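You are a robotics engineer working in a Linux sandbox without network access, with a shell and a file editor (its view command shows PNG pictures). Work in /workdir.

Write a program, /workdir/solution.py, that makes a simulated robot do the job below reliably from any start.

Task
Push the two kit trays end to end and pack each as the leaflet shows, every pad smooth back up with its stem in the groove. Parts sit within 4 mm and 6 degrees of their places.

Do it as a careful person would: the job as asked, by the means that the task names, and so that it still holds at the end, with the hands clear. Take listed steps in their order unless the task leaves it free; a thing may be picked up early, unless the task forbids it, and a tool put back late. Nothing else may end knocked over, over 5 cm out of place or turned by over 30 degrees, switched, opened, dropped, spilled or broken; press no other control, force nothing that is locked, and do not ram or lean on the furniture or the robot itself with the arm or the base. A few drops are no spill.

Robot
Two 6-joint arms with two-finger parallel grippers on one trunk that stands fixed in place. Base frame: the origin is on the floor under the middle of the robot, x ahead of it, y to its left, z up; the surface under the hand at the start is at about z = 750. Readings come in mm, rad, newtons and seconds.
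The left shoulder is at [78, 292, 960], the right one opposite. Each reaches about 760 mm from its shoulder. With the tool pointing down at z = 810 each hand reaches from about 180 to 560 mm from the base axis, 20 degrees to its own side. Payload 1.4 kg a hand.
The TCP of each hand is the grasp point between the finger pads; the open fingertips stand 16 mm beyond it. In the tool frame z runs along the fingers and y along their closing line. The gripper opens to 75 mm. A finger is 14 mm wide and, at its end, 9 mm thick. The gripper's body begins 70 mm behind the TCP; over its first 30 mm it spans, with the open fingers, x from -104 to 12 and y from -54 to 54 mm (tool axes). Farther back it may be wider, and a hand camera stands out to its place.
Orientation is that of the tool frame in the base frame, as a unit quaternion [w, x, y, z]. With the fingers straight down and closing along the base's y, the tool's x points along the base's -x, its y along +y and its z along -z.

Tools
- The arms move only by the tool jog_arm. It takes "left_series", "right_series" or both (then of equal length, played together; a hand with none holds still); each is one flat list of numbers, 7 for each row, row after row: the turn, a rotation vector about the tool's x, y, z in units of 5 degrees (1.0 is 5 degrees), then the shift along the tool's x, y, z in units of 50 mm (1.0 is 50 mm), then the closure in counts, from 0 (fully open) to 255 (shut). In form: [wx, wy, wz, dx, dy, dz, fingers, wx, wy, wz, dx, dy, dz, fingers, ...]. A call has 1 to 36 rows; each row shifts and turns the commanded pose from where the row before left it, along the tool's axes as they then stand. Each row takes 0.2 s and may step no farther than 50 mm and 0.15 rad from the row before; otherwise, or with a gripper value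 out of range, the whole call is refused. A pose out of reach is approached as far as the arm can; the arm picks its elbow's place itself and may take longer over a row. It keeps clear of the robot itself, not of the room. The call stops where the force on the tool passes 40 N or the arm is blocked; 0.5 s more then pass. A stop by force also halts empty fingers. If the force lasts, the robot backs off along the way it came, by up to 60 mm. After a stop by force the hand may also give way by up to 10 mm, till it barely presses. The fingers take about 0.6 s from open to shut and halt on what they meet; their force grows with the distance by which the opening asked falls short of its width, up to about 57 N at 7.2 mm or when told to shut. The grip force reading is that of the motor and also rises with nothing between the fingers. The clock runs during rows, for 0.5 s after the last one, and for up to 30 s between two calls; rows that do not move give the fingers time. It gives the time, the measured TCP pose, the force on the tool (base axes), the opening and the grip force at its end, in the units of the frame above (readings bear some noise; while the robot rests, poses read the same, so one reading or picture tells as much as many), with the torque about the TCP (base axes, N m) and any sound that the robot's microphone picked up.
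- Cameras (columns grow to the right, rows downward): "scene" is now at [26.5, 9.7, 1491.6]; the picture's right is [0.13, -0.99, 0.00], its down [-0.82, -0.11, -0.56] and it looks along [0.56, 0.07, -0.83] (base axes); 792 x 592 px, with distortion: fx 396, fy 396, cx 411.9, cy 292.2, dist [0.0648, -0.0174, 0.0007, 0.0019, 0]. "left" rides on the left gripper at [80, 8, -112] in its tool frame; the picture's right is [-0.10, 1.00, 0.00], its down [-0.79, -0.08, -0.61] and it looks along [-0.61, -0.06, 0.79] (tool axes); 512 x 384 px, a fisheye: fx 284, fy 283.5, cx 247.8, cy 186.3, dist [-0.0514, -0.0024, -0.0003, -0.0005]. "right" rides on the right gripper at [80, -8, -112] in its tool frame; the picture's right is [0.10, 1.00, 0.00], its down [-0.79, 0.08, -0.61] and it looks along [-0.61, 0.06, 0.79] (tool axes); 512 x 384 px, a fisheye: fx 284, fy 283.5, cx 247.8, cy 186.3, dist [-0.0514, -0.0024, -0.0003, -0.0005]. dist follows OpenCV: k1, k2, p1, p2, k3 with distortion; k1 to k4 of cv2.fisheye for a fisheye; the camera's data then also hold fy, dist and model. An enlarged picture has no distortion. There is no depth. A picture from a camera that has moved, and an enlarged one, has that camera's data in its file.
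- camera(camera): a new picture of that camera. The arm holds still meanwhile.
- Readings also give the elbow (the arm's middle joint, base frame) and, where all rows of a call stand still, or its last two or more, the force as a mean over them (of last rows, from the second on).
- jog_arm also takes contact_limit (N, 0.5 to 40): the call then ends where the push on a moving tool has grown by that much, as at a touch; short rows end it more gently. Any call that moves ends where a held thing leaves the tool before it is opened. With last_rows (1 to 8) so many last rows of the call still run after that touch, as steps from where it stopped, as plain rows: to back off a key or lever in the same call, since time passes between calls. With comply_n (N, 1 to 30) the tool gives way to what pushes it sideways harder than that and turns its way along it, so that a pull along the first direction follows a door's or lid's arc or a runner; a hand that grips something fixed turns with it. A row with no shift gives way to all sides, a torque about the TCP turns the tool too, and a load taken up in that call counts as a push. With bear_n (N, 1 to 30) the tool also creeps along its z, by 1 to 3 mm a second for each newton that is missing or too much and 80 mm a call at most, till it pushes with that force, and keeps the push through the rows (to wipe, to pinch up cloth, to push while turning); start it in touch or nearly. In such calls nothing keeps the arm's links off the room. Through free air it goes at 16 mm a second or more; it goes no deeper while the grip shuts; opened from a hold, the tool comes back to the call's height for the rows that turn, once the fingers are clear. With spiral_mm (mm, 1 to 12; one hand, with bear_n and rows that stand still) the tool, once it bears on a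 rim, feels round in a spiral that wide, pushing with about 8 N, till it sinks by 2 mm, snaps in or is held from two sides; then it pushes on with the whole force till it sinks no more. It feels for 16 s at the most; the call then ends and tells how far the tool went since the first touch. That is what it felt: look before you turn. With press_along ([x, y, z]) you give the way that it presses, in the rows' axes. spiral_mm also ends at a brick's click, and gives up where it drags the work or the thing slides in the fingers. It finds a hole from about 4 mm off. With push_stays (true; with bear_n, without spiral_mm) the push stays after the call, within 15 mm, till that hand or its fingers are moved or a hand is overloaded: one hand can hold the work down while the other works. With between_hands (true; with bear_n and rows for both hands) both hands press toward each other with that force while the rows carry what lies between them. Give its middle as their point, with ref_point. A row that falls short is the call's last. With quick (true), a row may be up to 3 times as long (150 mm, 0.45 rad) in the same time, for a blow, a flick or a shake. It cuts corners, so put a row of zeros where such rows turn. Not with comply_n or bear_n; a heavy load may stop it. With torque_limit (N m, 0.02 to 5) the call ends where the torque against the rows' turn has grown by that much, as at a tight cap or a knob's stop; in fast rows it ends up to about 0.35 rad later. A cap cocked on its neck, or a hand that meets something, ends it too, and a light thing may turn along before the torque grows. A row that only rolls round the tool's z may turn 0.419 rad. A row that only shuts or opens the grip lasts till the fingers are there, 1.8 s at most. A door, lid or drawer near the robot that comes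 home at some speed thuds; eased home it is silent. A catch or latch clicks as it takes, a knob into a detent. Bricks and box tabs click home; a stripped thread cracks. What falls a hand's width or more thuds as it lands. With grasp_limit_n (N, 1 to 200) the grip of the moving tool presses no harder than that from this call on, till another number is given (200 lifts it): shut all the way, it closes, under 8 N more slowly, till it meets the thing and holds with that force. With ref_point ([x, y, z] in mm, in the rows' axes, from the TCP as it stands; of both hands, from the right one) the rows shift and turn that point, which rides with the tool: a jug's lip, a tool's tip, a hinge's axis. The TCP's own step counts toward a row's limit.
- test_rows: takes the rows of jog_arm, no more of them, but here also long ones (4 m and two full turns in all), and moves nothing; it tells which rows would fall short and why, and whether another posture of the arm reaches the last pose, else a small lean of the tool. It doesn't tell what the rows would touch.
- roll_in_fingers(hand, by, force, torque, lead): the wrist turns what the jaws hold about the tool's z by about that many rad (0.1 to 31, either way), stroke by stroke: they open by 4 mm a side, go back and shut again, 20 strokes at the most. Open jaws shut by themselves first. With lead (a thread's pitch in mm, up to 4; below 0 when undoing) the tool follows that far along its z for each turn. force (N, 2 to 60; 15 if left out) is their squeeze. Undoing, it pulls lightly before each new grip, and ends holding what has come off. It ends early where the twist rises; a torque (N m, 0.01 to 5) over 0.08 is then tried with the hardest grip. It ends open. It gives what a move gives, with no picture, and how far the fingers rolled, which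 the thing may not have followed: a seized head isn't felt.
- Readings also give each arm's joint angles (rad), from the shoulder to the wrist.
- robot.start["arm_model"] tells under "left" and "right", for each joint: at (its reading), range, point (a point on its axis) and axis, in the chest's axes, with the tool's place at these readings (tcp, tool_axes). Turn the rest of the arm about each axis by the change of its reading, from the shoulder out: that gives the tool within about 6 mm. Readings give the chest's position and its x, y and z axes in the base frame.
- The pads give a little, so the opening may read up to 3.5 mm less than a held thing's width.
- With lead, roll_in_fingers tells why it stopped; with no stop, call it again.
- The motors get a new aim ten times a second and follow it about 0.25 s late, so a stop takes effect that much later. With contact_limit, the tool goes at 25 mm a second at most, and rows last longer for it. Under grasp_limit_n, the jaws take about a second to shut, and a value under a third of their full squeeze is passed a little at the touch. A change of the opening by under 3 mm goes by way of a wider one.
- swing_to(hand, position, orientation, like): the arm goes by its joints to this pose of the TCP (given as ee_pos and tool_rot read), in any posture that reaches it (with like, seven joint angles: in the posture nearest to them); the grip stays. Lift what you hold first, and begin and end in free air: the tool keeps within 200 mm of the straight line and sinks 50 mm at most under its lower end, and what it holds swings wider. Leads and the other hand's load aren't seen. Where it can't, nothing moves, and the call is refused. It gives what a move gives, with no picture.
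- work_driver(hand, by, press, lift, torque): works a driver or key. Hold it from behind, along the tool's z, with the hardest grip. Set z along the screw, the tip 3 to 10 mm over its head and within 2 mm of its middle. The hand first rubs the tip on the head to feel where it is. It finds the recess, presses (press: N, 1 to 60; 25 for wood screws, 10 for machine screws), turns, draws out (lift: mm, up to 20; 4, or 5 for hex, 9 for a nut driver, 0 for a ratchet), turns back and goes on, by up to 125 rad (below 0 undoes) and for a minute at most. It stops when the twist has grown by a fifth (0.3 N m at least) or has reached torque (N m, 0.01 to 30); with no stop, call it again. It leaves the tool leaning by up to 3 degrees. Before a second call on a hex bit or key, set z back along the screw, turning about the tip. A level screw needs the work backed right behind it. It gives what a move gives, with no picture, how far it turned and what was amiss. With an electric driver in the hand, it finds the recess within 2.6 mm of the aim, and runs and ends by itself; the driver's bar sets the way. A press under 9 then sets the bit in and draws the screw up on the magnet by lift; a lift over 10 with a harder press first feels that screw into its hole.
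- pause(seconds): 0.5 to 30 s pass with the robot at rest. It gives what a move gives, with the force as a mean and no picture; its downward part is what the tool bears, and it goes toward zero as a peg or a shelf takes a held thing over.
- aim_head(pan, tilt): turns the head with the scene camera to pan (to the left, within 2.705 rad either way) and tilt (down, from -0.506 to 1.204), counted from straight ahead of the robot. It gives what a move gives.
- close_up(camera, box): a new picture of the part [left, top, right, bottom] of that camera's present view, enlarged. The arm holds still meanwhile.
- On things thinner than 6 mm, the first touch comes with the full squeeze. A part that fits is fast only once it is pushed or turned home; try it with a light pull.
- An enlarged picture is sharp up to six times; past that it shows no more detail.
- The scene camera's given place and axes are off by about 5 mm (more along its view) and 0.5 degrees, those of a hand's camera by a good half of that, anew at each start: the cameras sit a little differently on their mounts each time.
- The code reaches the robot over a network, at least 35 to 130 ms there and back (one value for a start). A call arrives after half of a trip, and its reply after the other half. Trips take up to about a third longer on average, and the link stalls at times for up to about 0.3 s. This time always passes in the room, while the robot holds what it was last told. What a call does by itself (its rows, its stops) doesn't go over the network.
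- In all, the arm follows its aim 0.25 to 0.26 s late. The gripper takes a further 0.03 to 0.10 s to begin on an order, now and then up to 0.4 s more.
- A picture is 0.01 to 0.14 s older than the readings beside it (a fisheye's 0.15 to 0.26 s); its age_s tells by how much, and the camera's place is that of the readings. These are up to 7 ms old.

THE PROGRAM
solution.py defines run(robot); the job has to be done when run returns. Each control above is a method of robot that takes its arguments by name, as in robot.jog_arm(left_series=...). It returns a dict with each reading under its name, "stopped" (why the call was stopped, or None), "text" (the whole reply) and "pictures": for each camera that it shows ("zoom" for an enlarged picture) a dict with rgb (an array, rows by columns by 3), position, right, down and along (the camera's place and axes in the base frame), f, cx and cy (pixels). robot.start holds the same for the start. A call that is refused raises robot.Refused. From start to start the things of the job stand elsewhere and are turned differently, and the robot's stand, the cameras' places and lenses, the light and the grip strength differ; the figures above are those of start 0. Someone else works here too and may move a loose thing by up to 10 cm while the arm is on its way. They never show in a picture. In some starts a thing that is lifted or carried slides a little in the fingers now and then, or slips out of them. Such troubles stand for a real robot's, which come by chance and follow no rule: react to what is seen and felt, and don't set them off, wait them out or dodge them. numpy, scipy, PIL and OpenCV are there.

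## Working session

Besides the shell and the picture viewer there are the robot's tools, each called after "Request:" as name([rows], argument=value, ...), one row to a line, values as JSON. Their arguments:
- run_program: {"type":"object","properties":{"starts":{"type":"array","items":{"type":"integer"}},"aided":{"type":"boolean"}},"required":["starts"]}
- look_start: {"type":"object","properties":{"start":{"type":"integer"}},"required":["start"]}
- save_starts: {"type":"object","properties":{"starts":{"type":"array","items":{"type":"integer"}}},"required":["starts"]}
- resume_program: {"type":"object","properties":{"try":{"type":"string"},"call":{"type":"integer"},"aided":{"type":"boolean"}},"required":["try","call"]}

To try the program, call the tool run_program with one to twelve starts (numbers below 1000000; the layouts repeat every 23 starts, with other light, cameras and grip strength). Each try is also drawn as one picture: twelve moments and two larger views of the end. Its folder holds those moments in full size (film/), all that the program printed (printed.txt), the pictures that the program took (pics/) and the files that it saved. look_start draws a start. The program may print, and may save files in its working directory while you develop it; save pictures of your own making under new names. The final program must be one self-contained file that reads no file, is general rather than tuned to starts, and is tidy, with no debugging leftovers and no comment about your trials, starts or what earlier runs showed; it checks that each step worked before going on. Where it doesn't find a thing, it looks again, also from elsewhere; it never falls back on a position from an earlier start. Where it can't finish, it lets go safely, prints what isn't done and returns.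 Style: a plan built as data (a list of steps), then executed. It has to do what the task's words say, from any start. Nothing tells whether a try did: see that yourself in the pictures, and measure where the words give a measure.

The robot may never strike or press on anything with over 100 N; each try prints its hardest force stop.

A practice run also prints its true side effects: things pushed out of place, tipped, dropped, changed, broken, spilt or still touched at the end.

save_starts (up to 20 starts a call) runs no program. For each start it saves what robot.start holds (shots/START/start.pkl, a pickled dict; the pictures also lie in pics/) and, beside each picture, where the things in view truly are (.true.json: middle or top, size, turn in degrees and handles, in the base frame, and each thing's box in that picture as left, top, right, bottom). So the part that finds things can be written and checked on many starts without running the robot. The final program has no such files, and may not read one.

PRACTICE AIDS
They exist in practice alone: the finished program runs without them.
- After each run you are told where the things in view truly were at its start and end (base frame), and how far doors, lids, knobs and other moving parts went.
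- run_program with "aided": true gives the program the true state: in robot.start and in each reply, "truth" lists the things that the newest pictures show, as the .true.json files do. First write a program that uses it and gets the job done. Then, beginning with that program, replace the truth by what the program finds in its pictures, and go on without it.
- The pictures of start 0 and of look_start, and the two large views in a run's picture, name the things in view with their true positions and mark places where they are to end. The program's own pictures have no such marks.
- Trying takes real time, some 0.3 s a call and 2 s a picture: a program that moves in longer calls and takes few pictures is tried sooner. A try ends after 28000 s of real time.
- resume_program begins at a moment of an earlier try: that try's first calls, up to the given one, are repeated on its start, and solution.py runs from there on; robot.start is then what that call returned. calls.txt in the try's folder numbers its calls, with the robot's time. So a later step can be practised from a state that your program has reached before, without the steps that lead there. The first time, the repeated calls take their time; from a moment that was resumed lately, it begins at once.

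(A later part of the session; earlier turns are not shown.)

View /workdir/v/a.png

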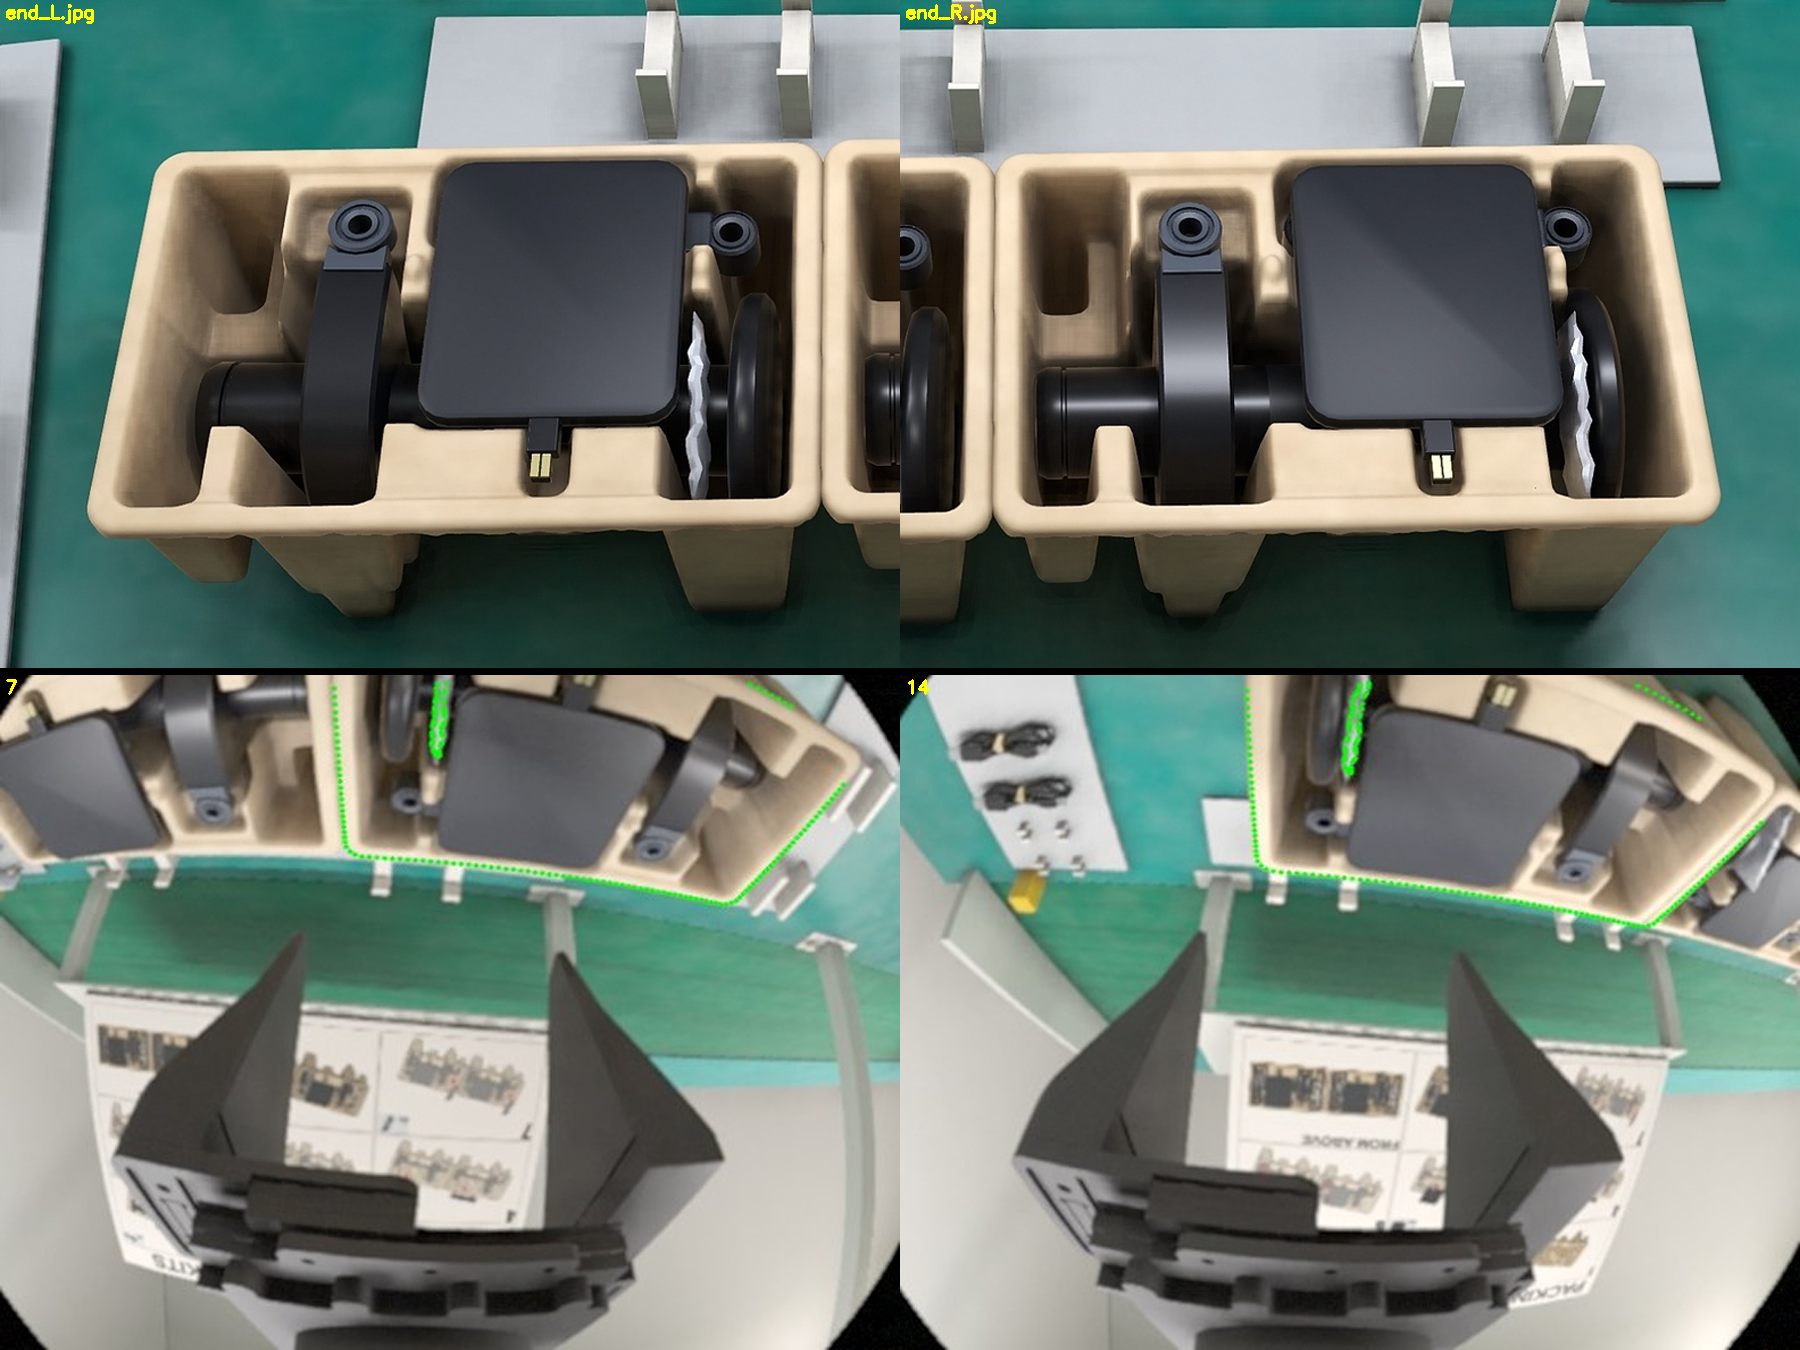

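```bash
cd /workdir; ls; ls dev src runs; wc -l src/*
```

```text
dev
pics
runs
shots
solution.py
src
start0
v
dev:
S.py
base.py
build.py
bundle.py
bundle2.py
cal8.pkl
cal8.py
cam.py
cloud.npy
debug.py
ed.py
eyes.pkl
eyes2.pkl
f_cab.py
f_cab2.py
f_fing.py
f_fing2.py
f_fing3.py
f_link.py
f_link2.py
f_post.py
fing.pkl
fit0.py
fit1.py
fuse.py
go.sh
kerr.py
kin.py
lay.py
leaf.py
leaf2.py
leaf3.py
leaf4.py
leaf5.py
lg.sh
lib0.py
mvs.pkl
mvs.py
padrel.pkl
places.py
planviews.py
post.pkl
pv2.py
pv3.py
reach.py
reach2.py
reach3.py
reach4.py
shp.py
slices.py
t1.pkl
t1.py
t2.py
t3.py
t4.py
t_fric.py
t_load.py
t_search.py
tours.txt
trk.py
tv.py
v15.pkl
views0.pkl
views1.pkl
x_cfg.py
x_fric.py
x_probe.py
x_push.py
x_survey.py

runs:
002_start1
004_start0
005_start14
005_start15
006_start15
007_start15
008_start15
009_start15
010_start0
010_start17
010_start2
010_start6
011_start15
012_start15
013_start15
014_start15
015_start14
016_start15
017_start15
018_start14
019_start14
020_start14
021_start14
022_start14
023_start14
024_start14
025_start14
026_start14
027_start14
028_start14
029_start14

src:
10_geometry.py
20_shapes.py
30_vision.py
40_arm.py
50_sight.py
55_bench.py
60_trays.py
70_parts.py
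90_plan.py
  168 src/10_geometry.py
  113 src/20_shapes.py
  375 src/30_vision.py
  197 src/40_arm.py
  106 src/50_sight.py
   67 src/55_bench.py
  141 src/60_trays.py
  150 src/70_parts.py
   35 src/90_plan.py
 1352 total
```

```bash
cd /workdir; cat src/00* src/10_geometry.py src/20_shapes.py
```

```text
import collections
import functools
import itertools
import math

import cv2
import numpy as np
from scipy.spatial import ConvexHull

DEG = math.pi / 180
TABLE = 750.0


# ---------------------------------------------------------------- poses

def pose(shift=(0, 0, 0), turn=(0, 0, 0)):
    """A 4 x 4 pose from a shift (mm) and a rotation vector (rad)."""
    out = np.eye(4)
    out[:3, :3] = cv2.Rodrigues(np.array(turn, float))[0]
    out[:3, 3] = shift
    return out


def about(axis, degrees):
    return pose(turn=np.eye(3)["xyz".index(axis)] * degrees * DEG)


def inverse(frame):
    out = np.eye(4)
    out[:3, :3] = frame[:3, :3].T
    out[:3, 3] = -frame[:3, :3].T @ frame[:3, 3]
    return out


def from_six(six):
    return pose(six[:3], six[3:])


def to_six(frame):
    """The shift and the rotation vector of a pose."""
    turn = frame[:3, :3]
    sine = np.array([turn[2, 1] - turn[1, 2], turn[0, 2] - turn[2, 0], turn[1, 0] - turn[0, 1]]) / 2
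    size, cosine = np.linalg.norm(sine), (np.trace(turn) - 1) / 2
    if size < 1e-4:
        return np.r_[frame[:3, 3], sine if cosine > 0 else cv2.Rodrigues(turn)[0].ravel()]
    return np.r_[frame[:3, 3], sine * math.atan2(size, cosine) / size]


def difference(goal, now):
    """The shift and the turn, in base axes, that lead from one pose to another."""
    return np.r_[goal[:3, 3] - now[:3, 3], to_six(goal @ inverse(now))[3:]]


def moved(frame, shift=(0, 0, 0), turn=(0, 0, 0)):
    """A pose shifted along the base axes and turned about its own origin."""
    out = pose(turn=turn) @ frame
    out[:3, 3] = frame[:3, 3] + shift
    return out


def carry(frame, points):
    return np.asarray(points, float) @ frame[:3, :3].T + frame[:3, 3]


def flat(x, y, z, degrees):
    return pose((x, y, z), (0, 0, degrees * DEG))


def heading(frame):
    """Where a pose's x axis points, in degrees."""
    return math.degrees(math.atan2(frame[1, 0] - frame[0, 1], frame[0, 0] + frame[1, 1]))


def wrapped(degrees):
    return (degrees + 180) % 360 - 180


def frame_of(axes, position):
    """A pose from three measured axes (rows) and a position."""
    left, _, right = np.linalg.svd(np.array(axes, float).T)
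    out = pose(position)
    out[:3, :3] = left @ right
    return out


def quaternion_pose(position, quaternion):
    w, vector = quaternion[0], np.array(quaternion[1:], float)
    size = np.linalg.norm(vector) + 1e-12
    return pose(position, vector / size * 2 * math.atan2(size, w))


def sigmas(shift, degrees):
    """Six standard deviations from shifts in mm and turns in degrees."""
    return np.r_[np.broadcast_to(shift, 3), np.broadcast_to(degrees, 3) * DEG]


# ---------------------------------------------------------------- kinematics

Load = collections.namedtuple("Load", "mass centre")
NO_LOAD = Load(0.0, (0, 0, 0))


class Chain:
    """The six joints of one arm."""

    JOINTS = [0, 1, 3, 4, 5, 6]

    def __init__(self, start, side):
        model = start["arm_model"][side]
        chest = frame_of(start["chest axes"], start["chest position"])
        self.rest = np.array(model["at"])[self.JOINTS]
        self.range = np.array(model["range"])[self.JOINTS]
        self.points = carry(chest, np.array(model["point"])[self.JOINTS])
        self.axes = np.array(model["axis"])[self.JOINTS] @ chest[:3, :3].T
        self.axes /= np.linalg.norm(self.axes, axis=1, keepdims=True)
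        self.tool = chest @ frame_of(model["tool_axes"], model["tcp"])

    def links(self, angles):
        """The tool's pose, and a point on and the direction of each joint's axis."""
        frame, points, axes = np.eye(4), [], []
        for point, axis, angle in zip(self.points, self.axes, angles - self.rest):
            points.append(frame[:3, :3] @ point + frame[:3, 3])
            axes.append(frame[:3, :3] @ axis)
            step = pose(turn=axis * angle)
            step[:3, 3] = point - step[:3, :3] @ point
            frame = frame @ step
        return frame @ self.tool, np.array(points), np.array(axes)

    def forward(self, angles):
        return self.links(angles)[0]

    def jacobian(self, goal):
        """How the tool shifts and turns with each joint, at a pose."""
        tool, points, axes = self.links(self.posture(goal)[0])
        return np.vstack([np.cross(axes, tool[:3, 3] - points).T, axes.T])

    def weight(self, angles, load, own=True):
        """The rough torque of gravity (N m) on each joint from a load, and from the arm's own mass."""
        tool, points, axes = self.links(angles)
        masses = [(load.mass, carry(tool, load.centre), 6)]
        if own:
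            masses += [(0.9, (points[1] + points[2]) / 2, 2), (0.9, (points[2] + points[3]) / 2, 3),
                       (0.4, points[3], 3), (0.4, points[4], 4), (0.9, carry(tool, (-35, 0, -100)), 6)]
        torque = np.zeros(6)
        for mass, centre, joints in masses:
            lever = centre - points[:joints]
            torque[:joints] += mass * 9.81e-3 * (lever[:, 0] * axes[:joints, 1] - lever[:, 1] * axes[:joints, 0])
        return torque

    def posture(self, goal):
        """Joint angles with the elbow up for a pose, and the reach (mm) that is left to spare."""
        wrist, pointing = carry(goal, (-44, 0, -166)) - self.points[0], goal[:3, 2]
        swing = math.atan2(wrist[1], wrist[0])
        outward, sideways = carry(about("z", -swing / DEG), pointing)[:2]
        pitch = math.atan2(outward, -pointing[2])
        reach = math.hypot(wrist[0], wrist[1]) - 20 - 74 * math.sin(pitch)
        rise = wrist[2] - 41 + 74 * math.cos(pitch)
        span = math.hypot(reach, rise)
        bend = math.acos(np.clip((264 ** 2 + 252.2 ** 2 - span ** 2) / (2 * 264 * 252.2), -1, 1))
        upper = math.atan2(reach, rise) - math.asin(252.2 * math.sin(bend) / min(span, 516.2))
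        lower = upper + math.pi - bend
        mirror = np.sign(self.axes[0, 2])
        angles = np.array([mirror * swing, upper, math.pi + 0.24 - bend, math.pi - 0.24 - pitch - lower,
                           math.pi / 2 - mirror * math.asin(sideways), 0.0])
        tool, _, axes = self.links(angles)
        angles[5] = heading(inverse(tool) @ goal) * DEG * np.sign(axes[5] @ tool[:3, 2])
        to_stops = np.minimum(angles - self.range[:, 0], self.range[:, 1] - angles).min()
        return angles, min(516 - span, 200 * to_stops)

# ---------------------------------------------------------------- shapes
# Each shape is a set of convex solids. A tray's frame lies under its middle, x away from the
# groove's side and y towards the cable's end; a part's axes are those of its tray when packed.

def block(xs, ys, zs):
    return np.array([(x, y, z) for x in xs for y in ys for z in zs], float)


def slab(half_x, half_y, radius, levels, centre=(0, 0)):
    """An upright solid with rounded corners; levels are (height, inset) pairs."""
    angles = np.arange(32) * math.pi / 16 + math.pi / 32
    ring = np.c_[np.cos(angles), np.sin(angles)]
    core = np.sign(ring) * (half_x - radius, half_y - radius) + centre
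    return np.vstack([np.c_[core + ring * (radius - inset), np.full(32, z)] for z, inset in levels])


def peg(centre, radius, low, high):
    return slab(radius, radius, radius, [(low, 0), (high, 0)], centre)


def axle(levels):
    """A round solid along y; levels are (y, radius) pairs."""
    angles = np.arange(48) * math.pi / 24
    return np.vstack([np.c_[r * np.cos(angles), np.full(48, y), r * np.sin(angles)] for y, r in levels])


def prism(profile, ys):
    return np.array([(x, y, z) for x, z in profile for y in ys], float)


def sheet(plan, zs):
    return np.array([(x, y, z) for x, y in plan for z in zs], float)


def planes_of(solid):
    return np.unique(ConvexHull(solid).equations.round(3), axis=0)


class Shape:
    """tone: its colour; step: the spacing of outline points; rough: how far (mm) the real outline
    strays; share and length: how much of the outline must be found; drawn: how many of the
    solids give an outline; walls: what hides other things, where not the solids themselves."""

    def __init__(self, solids, tone, step=2.0, rough=0.15, share=0.5, length=60, drawn=None, walls=None):
        self.solids, self.tone, self.step, self.rough = solids, tone, step, rough
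        self.share, self.length, self.drawn = share, length, drawn
        self.planes = [planes_of(solid) for solid in solids]
        self.blockers = [planes_of(solid) for solid in walls] if walls else self.planes
        self.points, self.bulk = np.vstack(solids), np.vstack(walls or solids)
        self.middle = (self.points.min(0) + self.points.max(0)) / 2


TRAY = Shape(
    [slab(73.5, 117.5, 10.5, [(97, 0), (100, 0), (101.5, 0.4), (102.6, 1.5), (103, 3)])], "pulp",
    step=4.0, rough=0.25, share=0.65, length=160,
    walls=[block((-73, 73), (107, 117), (97, 103)), block((-73, 73), (-117, -106), (97, 103)),
           block((-73, -63), (-117, 117), (97, 103)), block((64, 73), (-117, 117), (97, 103)),
           block((-66, 66), (106, 109), (30, 100)), block((-66, 66), (-108, -105), (0, 100)),
           block((-66, -63), (-108, 108), (30, 100)), block((-66, -33), (-66, 28), (30, 100)),
           block((-66, -33), (70, 85), (30, 100)), block((12, 34), (-4, 28), (30, 96)),
           block((12, 34), (-80, -44), (30, 96)), block((12, 66), (-80, 28), (30, 69)),
           block((34, 66), (17, 30), (30, 100)), block((57, 66), (-80, -14), (30, 94)),
           block((34, 66), (28, 71), (30, 87)), block((12, 66), (69, 107), (30, 60))])
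BOARD = Shape([block((-150, 150), (-65, 65), (2, 6))], "grey", step=4.0, length=160)
POST = Shape([axle([(-99.5, 38.6), (-97.3, 43.8), (-94.5, 46), (-89, 43.8), (-86.9, 38.6)]),
              axle([(-90, 19.1), (97, 19.1), (99.5, 18)]),
              np.vstack([axle([(32.9, 40), (56.8, 40)]) + (-0.3, 0, 1.1), prism([(37, 43.1)], (32.9, 56.8))]),
              peg((54.1, 44.9), 10.9, 34.9, 42.9), block((33, 54.1), (34, 55.8), (34.9, 40.9))],
             "dark", step=3.0, rough=0.3)
LINK = Shape([block((-8.7, 8.7), (-37.5, 40), (0, 14.2)), peg((0, 44.3), 10.7, 0, 16), peg((0, -45.3), 9.3, 0, 14)],
             "steel", rough=0.3, share=0.7)
PAD = Shape([slab(50.9, 43, 11.5, [(0, 1.7), (1.7, 0), (6.4, 0), (7.9, 1.5)]), block((-63, -49), (-4.2, 4.2), (1, 7.4))],
            "dark", step=3.0, share=0.65)
CABLE = Shape([sheet([(-42, -4), (-41, 4.8), (-36, 10.5), (-28, 13.3), (-21, 14.2), (2, 6.4), (2, -3), (-20.4, -9.9),
                      (-29, -9.8), (-37.6, -7.6)], (1.5, 10)),
               sheet([(2, 6.4), (24.6, 13.5), (34.8, 11.7), (41.6, 8.7), (46, 3), (45, -3), (35.8, -8.6), (23.6, -9.2),
                      (2, -3)], (1.5, 10)),
               block((15, 36), (-7.6, 7.6), (8, 16)), block((-36, -19), (0, 7), (8, 14)),
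               block((37, 49), (-7, 5), (9, 14.5)), block((-43, -36), (0, 7), (10, 13.5)),
               block((-4, 4), (-10, 7), (2, 15))], "dark", rough=0.4, share=0.6, drawn=4)
CREST = [(-27.5, 0.2, -0.8), (-22.3, 0.7, -2.2), (-18.8, 0, -3.5), (-14, 1.3, -1.7), (-8.6, 2, -1.2), (-4, 0.2, -3),
         (-2, 0.8, -2.6), (0.7, 0.6, -2.2), (4.5, 0.3, -3), (11, 1.7, -2.2), (16, 0.3, -3.2), (20.3, 1.8, -2.5),
         (24.8, 0.2, -2.8), (28.7, 0.8, 0)]
POUCH = Shape([sheet([(x - 0.7, y + 0.8) for x, *ys in pair for y in ys], (29, 29.2)) for pair in zip(CREST, CREST[1:])],
              "grey", step=1.0, rough=0.3, share=0.5, length=40, walls=[block((-33, 33), (-2.5, 2.5), (0, 29))])
LIMB = Shape([peg((0, 0), 42, -30, 290)[::4]], "any")
CAMERA = Shape([block((10, 95), (-16, 16), (-125, -88))], "any")
FINGER = [(16, 6.2, -5.1, 0.4, 3.0), (12, 6.5, -9.3, 0.5, 3.5), (0, 7, -17, 0, 5.2), (-12, 7.3, -27, 0.5, 7.0),
          (-25, 7.5, -39.5, 1.4, 12.1), (-38, 7.5, -54, 2.9, 17.5), (-50, 7.5, -78, 4, 22.5), (-64, 8, -100, 4, 25)]


@functools.lru_cache(None)
def hand_shape(gap):
    """The gripper in the tool's frame; FINGER gives z, both edges' x, and the inner and outer y."""
    levels = [np.array([(front, inner, z), (front, outer, z), (back, inner, z), (back, 0.8 * outer, z)])
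              + (0, gap / 2, 0) for z, front, back, inner, outer in FINGER]
    pieces = [np.vstack(pair) * (1, side, 1) for pair in zip(levels, levels[1:]) for side in (1, -1)]
    body = [block((-104, 10), (-50, 50), (-85, -64)), peg((-44, 0), 36, -250, -85)[::4]]
    walls = [np.vstack(pieces[first:last:2]) for first, last in ((0, 6), (1, 6), (6, 14), (7, 14))]
    return Shape(pieces + body, "dark", share=0.7, length=150, drawn=10, walls=walls + body)


def hand_points(gap):
    """Points all over what the gripper and its camera can touch with, in the tool's frame."""
    def filled(*spans):
        return block(*(np.linspace(low, high, int(abs(high - low) / 9) + 2) for low, high in spans))

    fingers = [filled((back, 7), (side * gap / 2, side * (gap / 2 + thick)), zs) for side in (1, -1)
               for zs, back, thick in (((3, -8), -33, 8.5), ((-8, -16), -34, 14.5), ((-16, -32), -53, 16.5),
                                       ((-32, -50), -75, 22.5), ((-50, -70), -100, 27))]
    return np.vstack(fingers + [filled((-104, 12), (-54, 54), (-70, -75)), filled((66, 94), (-22, 22), (-98, -126)),
                                filled((12, 66), (-12, 12), (-100, -105))])cat: 'src/00*': No such file or directory
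```

```bash
cd /workdir; cat src/30_vision.py
```

```text
# ---------------------------------------------------------------- pictures

class View:
    """A picture with its lens; arm is the arm that carried the camera, if any."""

    def __init__(self, picture, arm=None):
        self.rgb = picture["rgb"]
        self.size = np.array(self.rgb.shape[1::-1])
        self.model, self.dist = picture.get("model"), picture.get("dist")
        self.focal = np.array([picture["f"], picture.get("fy", picture["f"])])
        self.centre = np.array([picture["cx"], picture["cy"]])
        self.given = frame_of([picture[key] for key in ("right", "down", "along")], picture["position"])
        self.arm, self.tones, self.slopes = arm, {}, {}

    def pixels(self, points):
        """Where points in the camera's frame appear."""
        radius = np.hypot(points[..., :1], points[..., 1:2]) + 1e-9
        if self.model == "fisheye":
            angle = np.arctan2(radius, points[..., 2:])
            bent = np.minimum(angle, 1.5) ** 2
            plane = points[..., :2] / radius * angle * np.polyval([*self.dist[::-1], 1], bent)
        else:
            plane = points[..., :2] / np.maximum(points[..., 2:], 1)
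        if self.model == "radial":
            k1, k2, p1, p2, k3 = self.dist
            x, y = plane[..., :1], plane[..., 1:]
            r2 = np.minimum(x * x + y * y, 3)
            plane = plane * (1 + k1 * r2 + k2 * r2 ** 2 + k3 * r2 ** 3) + np.concatenate(
                [2 * p1 * x * y + p2 * (r2 + 2 * x * x), p1 * (r2 + 2 * y * y) + 2 * p2 * x * y], -1)
        return plane * self.focal + self.centre

    def shows(self, pixels, border=4):
        inside = ((pixels > border) & (pixels < self.size - 1 - border)).all(-1)
        if self.model == "fisheye":
            inside &= np.linalg.norm(pixels - self.centre, axis=-1) < 0.93 * self.focal[0]
        return inside

    def tone(self, name):
        """A grey picture in which things of that colour stand out bright."""
        if name not in self.tones:
            red, green, blue = cv2.split(cv2.GaussianBlur(self.rgb.astype(np.float32), (0, 0), 0.6))
            colour = np.maximum(np.maximum(green - red, red - blue), 0)
            self.tones[name] = {"dark": lambda: -(green + 1.5 * colour),
                                "steel": lambda: -(green + 1.5 * colour - 5 * np.clip(blue - green, -8, 8) + 40),
                                "pulp": lambda: red + np.maximum(red - blue, 0),
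                                "grey": lambda: green - np.minimum(1.5 * colour, green)}[name]()
        return self.tones[name]

    def slope(self, name, blur):
        """The tone's gradient, scaled so that any clear edge has about length 1."""
        if (name, blur) not in self.slopes:
            tone = cv2.GaussianBlur(self.tone(name), (0, 0), blur)
            slope = np.dstack([cv2.Sobel(tone, -1, 1, 0), cv2.Sobel(tone, -1, 0, 1)]) * blur / 8
            floor = 0.04 * (np.abs(tone) + 30)
            self.slopes[name, blur] = slope / (np.linalg.norm(slope, axis=2) + floor)[..., None]
        return self.slopes[name, blur]


def sample(image, pixels):
    pixels = pixels.astype(np.float32)
    return cv2.remap(image, pixels[..., 0], pixels[..., 1], cv2.INTER_LINEAR, borderMode=cv2.BORDER_REPLICATE)


def crossing(planes, eye, rays, margin):
    """How far along each ray it enters a convex solid; infinite where it misses."""
    towards = rays @ planes[:, :3].T
    towards[np.abs(towards) < 1e-9] = 1e-9
    depth = (margin - planes[:, :3] @ eye - planes[:, 3]) / towards
    enter = np.where(towards < 0, depth, 0).max(1)
    return np.where(enter < np.where(towards > 0, depth, np.inf).min(1), enter, np.inf)


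def outline(shape, relative, step):
    """Points and tangents, in a shape's frame, of its outline as seen from a camera."""
    eye = inverse(relative)[:3, 3]
    points, tangents = [], []
    for index, solid in enumerate(shape.solids[:shape.drawn]):
        seen = carry(relative, solid)
        axis = seen.mean(0) / np.linalg.norm(seen.mean(0))
        across = np.cross((0, 1, 0), axis)
        plane = seen @ np.array([across, np.cross(axis, across)]).T / np.maximum(seen @ axis, 1)[:, None]
        corners = solid[cv2.convexHull((plane * 1000).astype(np.float32), returnPoints=False)[:, 0]]
        sides = np.roll(corners, -1, 0) - corners
        ends = np.r_[0, np.cumsum(np.linalg.norm(sides, axis=1))]
        along = np.arange(step / 2, ends[-1], step)
        side = np.searchsorted(ends, along) - 1
        tangent = sides[side] / np.diff(ends)[side, None]
        point = corners[side] + tangent * (along - ends[side])[:, None]
        free = np.ones(len(point), bool)
        for other, planes in enumerate(shape.planes):
            if other != index:
                free &= np.isinf(crossing(planes, eye, point - eye, 0.4))
        points.append(point[free])
        tangents.append(tangent[free])
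    return np.vstack(points), np.vstack(tangents)


def edges(view, shape, relative, others, margin=2.0, border=4):
    """The unhidden outline: its points, pixels, outward normals and the pixels' Jacobians."""
    points, tangents = outline(shape, relative, shape.step)
    seen = carry(relative, points)
    free = view.shows(view.pixels(seen), border) & (seen[:, 2] > 10)
    for other, place in others:
        back = inverse(place)
        rays = seen @ back[:3, :3].T
        alike = other.tone == shape.tone != "pulp"
        for planes in other.blockers:
            free &= crossing(planes, back[:3, 3], rays, margin if other.tone != "pulp" else 0) > (1e9 if alike else 1)
    points, tangents, seen = points[free], tangents[free], seen[free]
    pixels = view.pixels(seen)
    slope = np.stack([view.pixels(seen + axis * 0.01) - pixels for axis in relative[:3, :3].T], 2) / 0.01
    along = np.einsum("nij,nj->ni", slope, tangents)
    normals = along[:, ::-1] * (1, -1) / (np.linalg.norm(along, axis=1, keepdims=True) + 1e-9)
    return points, pixels, normals, np.concatenate([slope, np.cross(points[:, None], slope)], 2)


def nearest_edge(tone, pixels, normals, reach):
    """Offset along each normal of the best fall in tone within reach, and its contrast."""
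    offsets = np.arange(-reach - 1, reach + 1.01, 0.5)
    values = sample(tone, pixels[:, None] + offsets[None, :, None] * normals[:, None])
    fall, offsets = values[:, :-4] - values[:, 4:], offsets[2:-2]
    level = np.abs(values[:, :-4]) + np.abs(values[:, 4:]) + 40
    peak = (fall[:, 1:-1] >= fall[:, :-2]) & (fall[:, 1:-1] > fall[:, 2:])
    merit = np.where(peak, np.minimum(fall / level, 0.2)[:, 1:-1], 0) * np.exp(-(offsets[1:-1] / reach) ** 2)
    rows, best = np.arange(len(pixels)), merit.argmax(1) + 1
    before, top, after = (fall[rows, best + i] for i in (-1, 0, 1))
    fine = np.clip(0.5 * (before - after) / np.minimum(before - 2 * top + after, -1e-6), -1, 1)
    return offsets[best] + 0.5 * fine, np.where(merit.max(1) > 0, top / level[rows, best], 0)


def scatter(view, shape, relative, spread, others):
    """The most likely offset of a shape's pose, by trying many within its spread."""
    _, pixels, normals, jacobian = edges(view, shape, relative, others)
    if len(pixels) < 12:
        return np.zeros(6)
    keep = np.linspace(0, len(pixels) - 1, min(len(pixels), 110)).astype(int)
    pixels, normals, jacobian = pixels[keep], normals[keep], jacobian[keep].reshape(-1, 6)
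    root = np.linalg.cholesky(spread)
    moves = (jacobian @ root).astype(np.float32)
    width = math.sqrt((moves ** 2).sum() / len(keep))
    blur = max(1.0, min(4.0, round(width / 4)))
    random = np.random.default_rng(0)
    tried = random.standard_normal((int(np.clip(40 * (width / blur) ** 2, 600, 12000)), 6)) * 1.3
    _, gains, directions = np.linalg.svd(moves / math.sqrt(len(keep)), full_matrices=False)
    for blur in (blur, max(1.0, blur / 2), max(1.0, blur / 2), 1.0):
        where = pixels + (tried.astype(np.float32) @ moves.T).reshape(len(tried), -1, 2)
        match = -(sample(view.slope(shape.tone, blur), where) * normals).sum(2)
        score = (match * np.abs(match)).mean(1) - 0.004 * (tried ** 2).sum(1)
        best = tried[np.argsort(-score)[:25]]
        jitter = random.standard_normal((25, 40, 6)) * np.minimum(0.5 * blur / (gains + 1e-9), 0.5)
        jitter[:, 0] = 0
        tried = (best[:, None] + jitter @ directions).reshape(-1, 6)
    return root @ best[0]


Fit = collections.namedtuple("Fit", "pose information pull share length")


def register(view, shape, relative, spread, others):
    """Fit a shape's outline to a picture.

    Returns the pose seen from the camera, the information that the edges hold on it, their
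    pull away from it, the share of the outline that was found and the outline's length in mm.
    """
    spread = spread + np.diag(sigmas(0.4, 0.15) ** 2)
    offset = scatter(view, shape, relative, spread, others)
    prior, tone = np.linalg.inv(spread), view.tone(shape.tone)
    scale = view.focal[0] / np.linalg.norm(carry(relative, shape.middle))
    noise = math.hypot(0.3, shape.rough * scale)
    for reach in np.maximum((5, 4, 3, 3, 2.5), 3 * noise).round(0):
        points, pixels, normals, jacobian = edges(view, shape, relative @ from_six(offset), others)
        if len(points) < 12:
            return Fit(relative, None, None, 0, 0)
        gap, contrast = nearest_edge(tone, pixels, normals, reach)
        rows, step = np.einsum("ni,nij->nj", normals, jacobian), np.zeros(6)
        for _ in range(4):
            miss = gap - rows @ step
            weight = np.clip(contrast / 0.06, 0, 1) ** 2 / (1 + (miss / max(noise, reach / 5)) ** 2) ** 2
            weight *= shape.step / 12 / noise ** 2
            information, pull = rows.T @ (rows * weight[:, None]), rows.T @ (weight * gap)
            step = np.linalg.solve(information + prior, pull - prior @ offset)
        offset = to_six(from_six(offset) @ from_six(step))
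    found = (np.abs(gap - rows @ step) < max(2.2 * noise, 1.1)) & (contrast > 0.03)
    return Fit(relative @ from_six(offset), information, pull - information @ step, found.mean(),
               len(found) * shape.step)


def search(view, eye, shape, resting, region, headings, count):
    """The best few poses, with scores, of a shape that lies anywhere in a region (xs, ys).

    The picture is redrawn as if the camera looked straight down, so that a shift of the
    thing is a shift of its outline.
    """
    level, cell = carry(resting, shape.middle)[2], 0.7 * shape.step
    rim = np.linalg.norm(shape.points - shape.middle, axis=1).max() * 1.3 + 8
    xs, ys = (np.arange(high + rim, low - rim, -cell) for low, high in region)
    ground = np.stack(np.broadcast_arrays(xs[:, None], ys, level), -1)
    pixels = view.pixels(carry(inverse(eye), ground))
    flat_view = View({"rgb": sample(view.rgb, pixels), "f": (eye[2, 3] - level) / cell,
                      "cx": (ys[0] - eye[1, 3]) / cell, "cy": (xs[0] - eye[0, 3]) / cell, "position": eye[:3, 3],
                      "right": (0, -1, 0), "down": (-1, 0, 0), "along": (0, 0, -1)})
    slope = flat_view.slope(shape.tone, 1.0) * view.shows(pixels)[..., None].astype(np.float32)
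    border, middle = int(rim / cell), np.array([len(ys) // 2, len(xs) // 2])
    rows, columns = len(xs) - 2 * border, len(ys) - 2 * border
    scores = np.zeros((len(headings), rows, columns), np.float32)
    for score, turn in zip(scores, headings):
        frame = flat(xs[middle[1]], ys[middle[0]], 0, turn) @ resting
        _, where, normals, _ = edges(flat_view, shape, inverse(flat_view.given) @ frame, [], border=-1e4)
        keep = np.linspace(0, len(where) - 1, 70).astype(int)
        for (u, v), normal in zip(np.clip(where[keep] - middle + border, 0, 2 * border).round().astype(int),
                                  normals[keep].astype(np.float32)):
            patch = slope[v:v + rows, u:u + columns]
            match = np.maximum(patch[..., 0] * -normal[0] - patch[..., 1] * normal[1], 0)
            score += match * match / 70
    found, best, apart = [], scores.max(0), int(np.ptp(shape.points, axis=0)[:2].min() / 2 / cell) + 8
    for _ in range(count):
        row, column = np.unravel_index(best.argmax(), best.shape)
        turn = headings[scores[:, row, column].argmax()]
        found.append((flat(xs[row + border], ys[column + border], 0, turn) @ resting, best[row, column]))
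        best[max(row - apart, 0):row + apart, max(column - apart, 0):column + apart] = 0
    return found


# ---------------------------------------------------------------- what the robot believes

class Thing:
    """Something with a shape; its pose counts from the base, or from the hand that holds it."""

    def __init__(self, name, shape, kind=None):
        self.name, self.shape, self.kind = name, shape, kind
        self.frame, self.holder = None, None


class World:
    """One Kalman filter over the errors of the cameras and arms and the poses of all things."""

    JOINT_ERROR = np.array([0.6, 1.0, 1.5, 3.0, 3.0, 3.0]) * DEG
    JOINT_SAG = np.array([0.01, 0.1, 0.1, 0.6, 0.6, 0.3]) * DEG
    PLAY = sigmas(0.9, 0.25)

    def __init__(self):
        self.mean, self.cov, self.blocks = np.zeros(0), np.zeros((0, 0)), {}
        self.things, self.arms = [], []
        self.forget("scene", sigmas((3.5, 3.5, 6), 0.5))

    def add_arm(self, arm):
        self.arms.append(arm)
        for part, spread in (("joints", self.JOINT_ERROR), ("sag", self.JOINT_SAG), ("stand", sigmas(1.5, 0.1)),
                             ("play", self.PLAY), ("mount", sigmas(2.0, 0.25))):
            self.forget((arm, part), spread)
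        self.put(arm.fingers, self.hand(arm), sigmas(0.1, 0.05), arm)

    def forget(self, key, spread):
        """Start six numbers of the state afresh."""
        if key not in self.blocks:
            self.blocks[key] = np.arange(6) + len(self.mean)
            self.mean, self.cov = np.pad(self.mean, (0, 6)), np.pad(self.cov, (0, 6))
        block = self.blocks[key]
        self.mean[block], self.cov[block], self.cov[:, block] = 0, 0, 0
        self.cov[block, block] = spread ** 2

    def loosen(self, key, spread, pivot=None):
        """Allow for an unknown move, along and about the axes of a pivot."""
        root = np.diag(spread)
        if pivot is not None:
            turn = pivot[:3, :3]
            root = np.block([[turn, np.cross(pivot[:3, 3], turn.T).T], [np.zeros((3, 3)), turn]]) @ root
        self.cov[np.ix_(self.blocks[key], self.blocks[key])] += root @ root.T

    def fade(self, arm, travel):
        """An arm's play changes as it moves."""
        block, kept = self.blocks[arm, "play"], math.exp(-travel / 200)
        self.mean[block] *= kept
        self.cov[block] *= kept
        self.cov[:, block] *= kept
        self.loosen((arm, "play"), self.PLAY * math.sqrt(1 - kept ** 2))

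    def put(self, thing, frame, spread, holder=None):
        """Take a thing to be at a pose in the base frame; a held thing's spread counts at the TCP."""
        if thing not in self.things:
            self.things.append(thing)
        thing.frame, thing.holder = inverse(self.hand(holder)) @ frame if holder else frame, holder
        self.forget(thing, 0 * spread)
        self.loosen(thing, spread, inverse(thing.frame) if holder else None)

    def shift(self, thing, frame, spread):
        """Take a loose thing to have moved to about this pose."""
        thing.frame = frame @ inverse(from_six(self.value(thing)))
        self.loosen(thing, spread)

    def drop(self, thing):
        if thing in self.things:
            self.things.remove(thing)
        thing.frame, thing.holder = None, None

    def value(self, key):
        return self.mean[self.blocks[key]]

    def warp(self, arm, angles):
        """What turns a hand's reading into its true pose, at these joint readings."""
        bent = angles + self.value((arm, "joints")) + self.value((arm, "sag")) * arm.chain.weight(angles, arm.load)
        stand, play = self.value((arm, "stand")), self.value((arm, "play"))
        tool = arm.chain.forward(bent)
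        tool = moved(tool, stand[:3] + np.cross(stand[3:], tool[:3, 3] - arm.chain.points[0]), stand[3:])
        return moved(tool, play[:3], play[3:]) @ inverse(arm.chain.forward(angles))

    def hand(self, arm):
        return self.warp(arm, arm.angles) @ arm.reading

    def eye(self, view):
        if view.arm:
            return self.hand(view.arm) @ view.arm.mount @ from_six(self.value((view.arm, "mount")))
        return view.given @ from_six(self.value("scene"))

    def place(self, thing):
        own = thing.frame @ from_six(self.value(thing))
        return self.hand(thing.holder) @ own if thing.holder else own

    def relative(self, view, thing):
        if view.arm and thing.holder is view.arm:
            mount = view.arm.mount @ from_six(self.value((view.arm, "mount")))
            return inverse(mount) @ thing.frame @ from_six(self.value(thing))
        return inverse(self.eye(view)) @ self.place(thing)

    def sensitivity(self, view, thing, about_pose):
        """A thing's pose in a view, counted from about_pose, and its Jacobian by the state."""
        keys = [thing, (view.arm, "mount") if view.arm else "scene"]
        for arm in {view.arm} ^ {thing.holder}:
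            keys += [(arm, part) for part in ("joints", "sag", "stand", "play")] if arm else []
        back = inverse(about_pose)
        here = to_six(back @ self.relative(view, thing))
        jacobian = np.zeros((6, len(self.mean)))
        for index in np.concatenate([self.blocks[key] for key in keys]):
            self.mean[index] += 1e-3
            jacobian[:, index] = (to_six(back @ self.relative(view, thing)) - here) / 1e-3
            self.mean[index] -= 1e-3
        return here, jacobian

    def match(self, view, thing, slack=0.0):
        """Fit a thing in a picture, near where it is believed to be."""
        expected = self.relative(view, thing)
        jacobian = self.sensitivity(view, thing, expected)[1]
        spread = jacobian @ self.cov @ jacobian.T + np.diag(sigmas(slack, slack / 2) ** 2)
        return register(view, thing.shape, expected, spread, self.around(view, thing))

    def around(self, view, thing):
        """All that may hide a thing in a view, as shapes with their poses."""
        others = [(other.shape, self.relative(view, other)) for other in self.things if other is not thing]
        back = inverse(self.eye(view))
        return others + [(shape, back @ frame) for arm in self.arms if arm is not view.arm for shape, frame in arm.limbs()]

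    def observe(self, view, thing):
        """Find a thing in a picture and learn from it: True, False if it isn't there, None if it is hidden."""
        fit = self.match(view, thing)
        if fit.length < thing.shape.length * (0.6 if fit.share > 0.9 else 1):
            return None
        if fit.share < thing.shape.share + 0.15:
            fit = max(fit, self.match(view, thing, 2.0), key=lambda each: each.share)
        if fit.share < thing.shape.share:
            return False
        self.learn(view, thing, fit)
        return True

    def learn(self, view, thing, fit):
        soften = np.linalg.inv(np.eye(6) + fit.information @ np.diag(sigmas(0.15, 0.08) ** 2))
        information, pull, before = soften @ fit.information, soften @ fit.pull, self.mean.copy()
        for _ in range(3):
            here, jacobian = self.sensitivity(view, thing, fit.pose)
            shared = self.cov @ jacobian.T
            gain = shared @ np.linalg.inv(np.eye(6) + information @ jacobian @ shared)
            self.mean = before + gain @ (pull - information @ (here + jacobian @ (before - self.mean)))
        self.cov -= gain @ information @ shared.T
        self.cov = (self.cov + self.cov.T) / 2
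```

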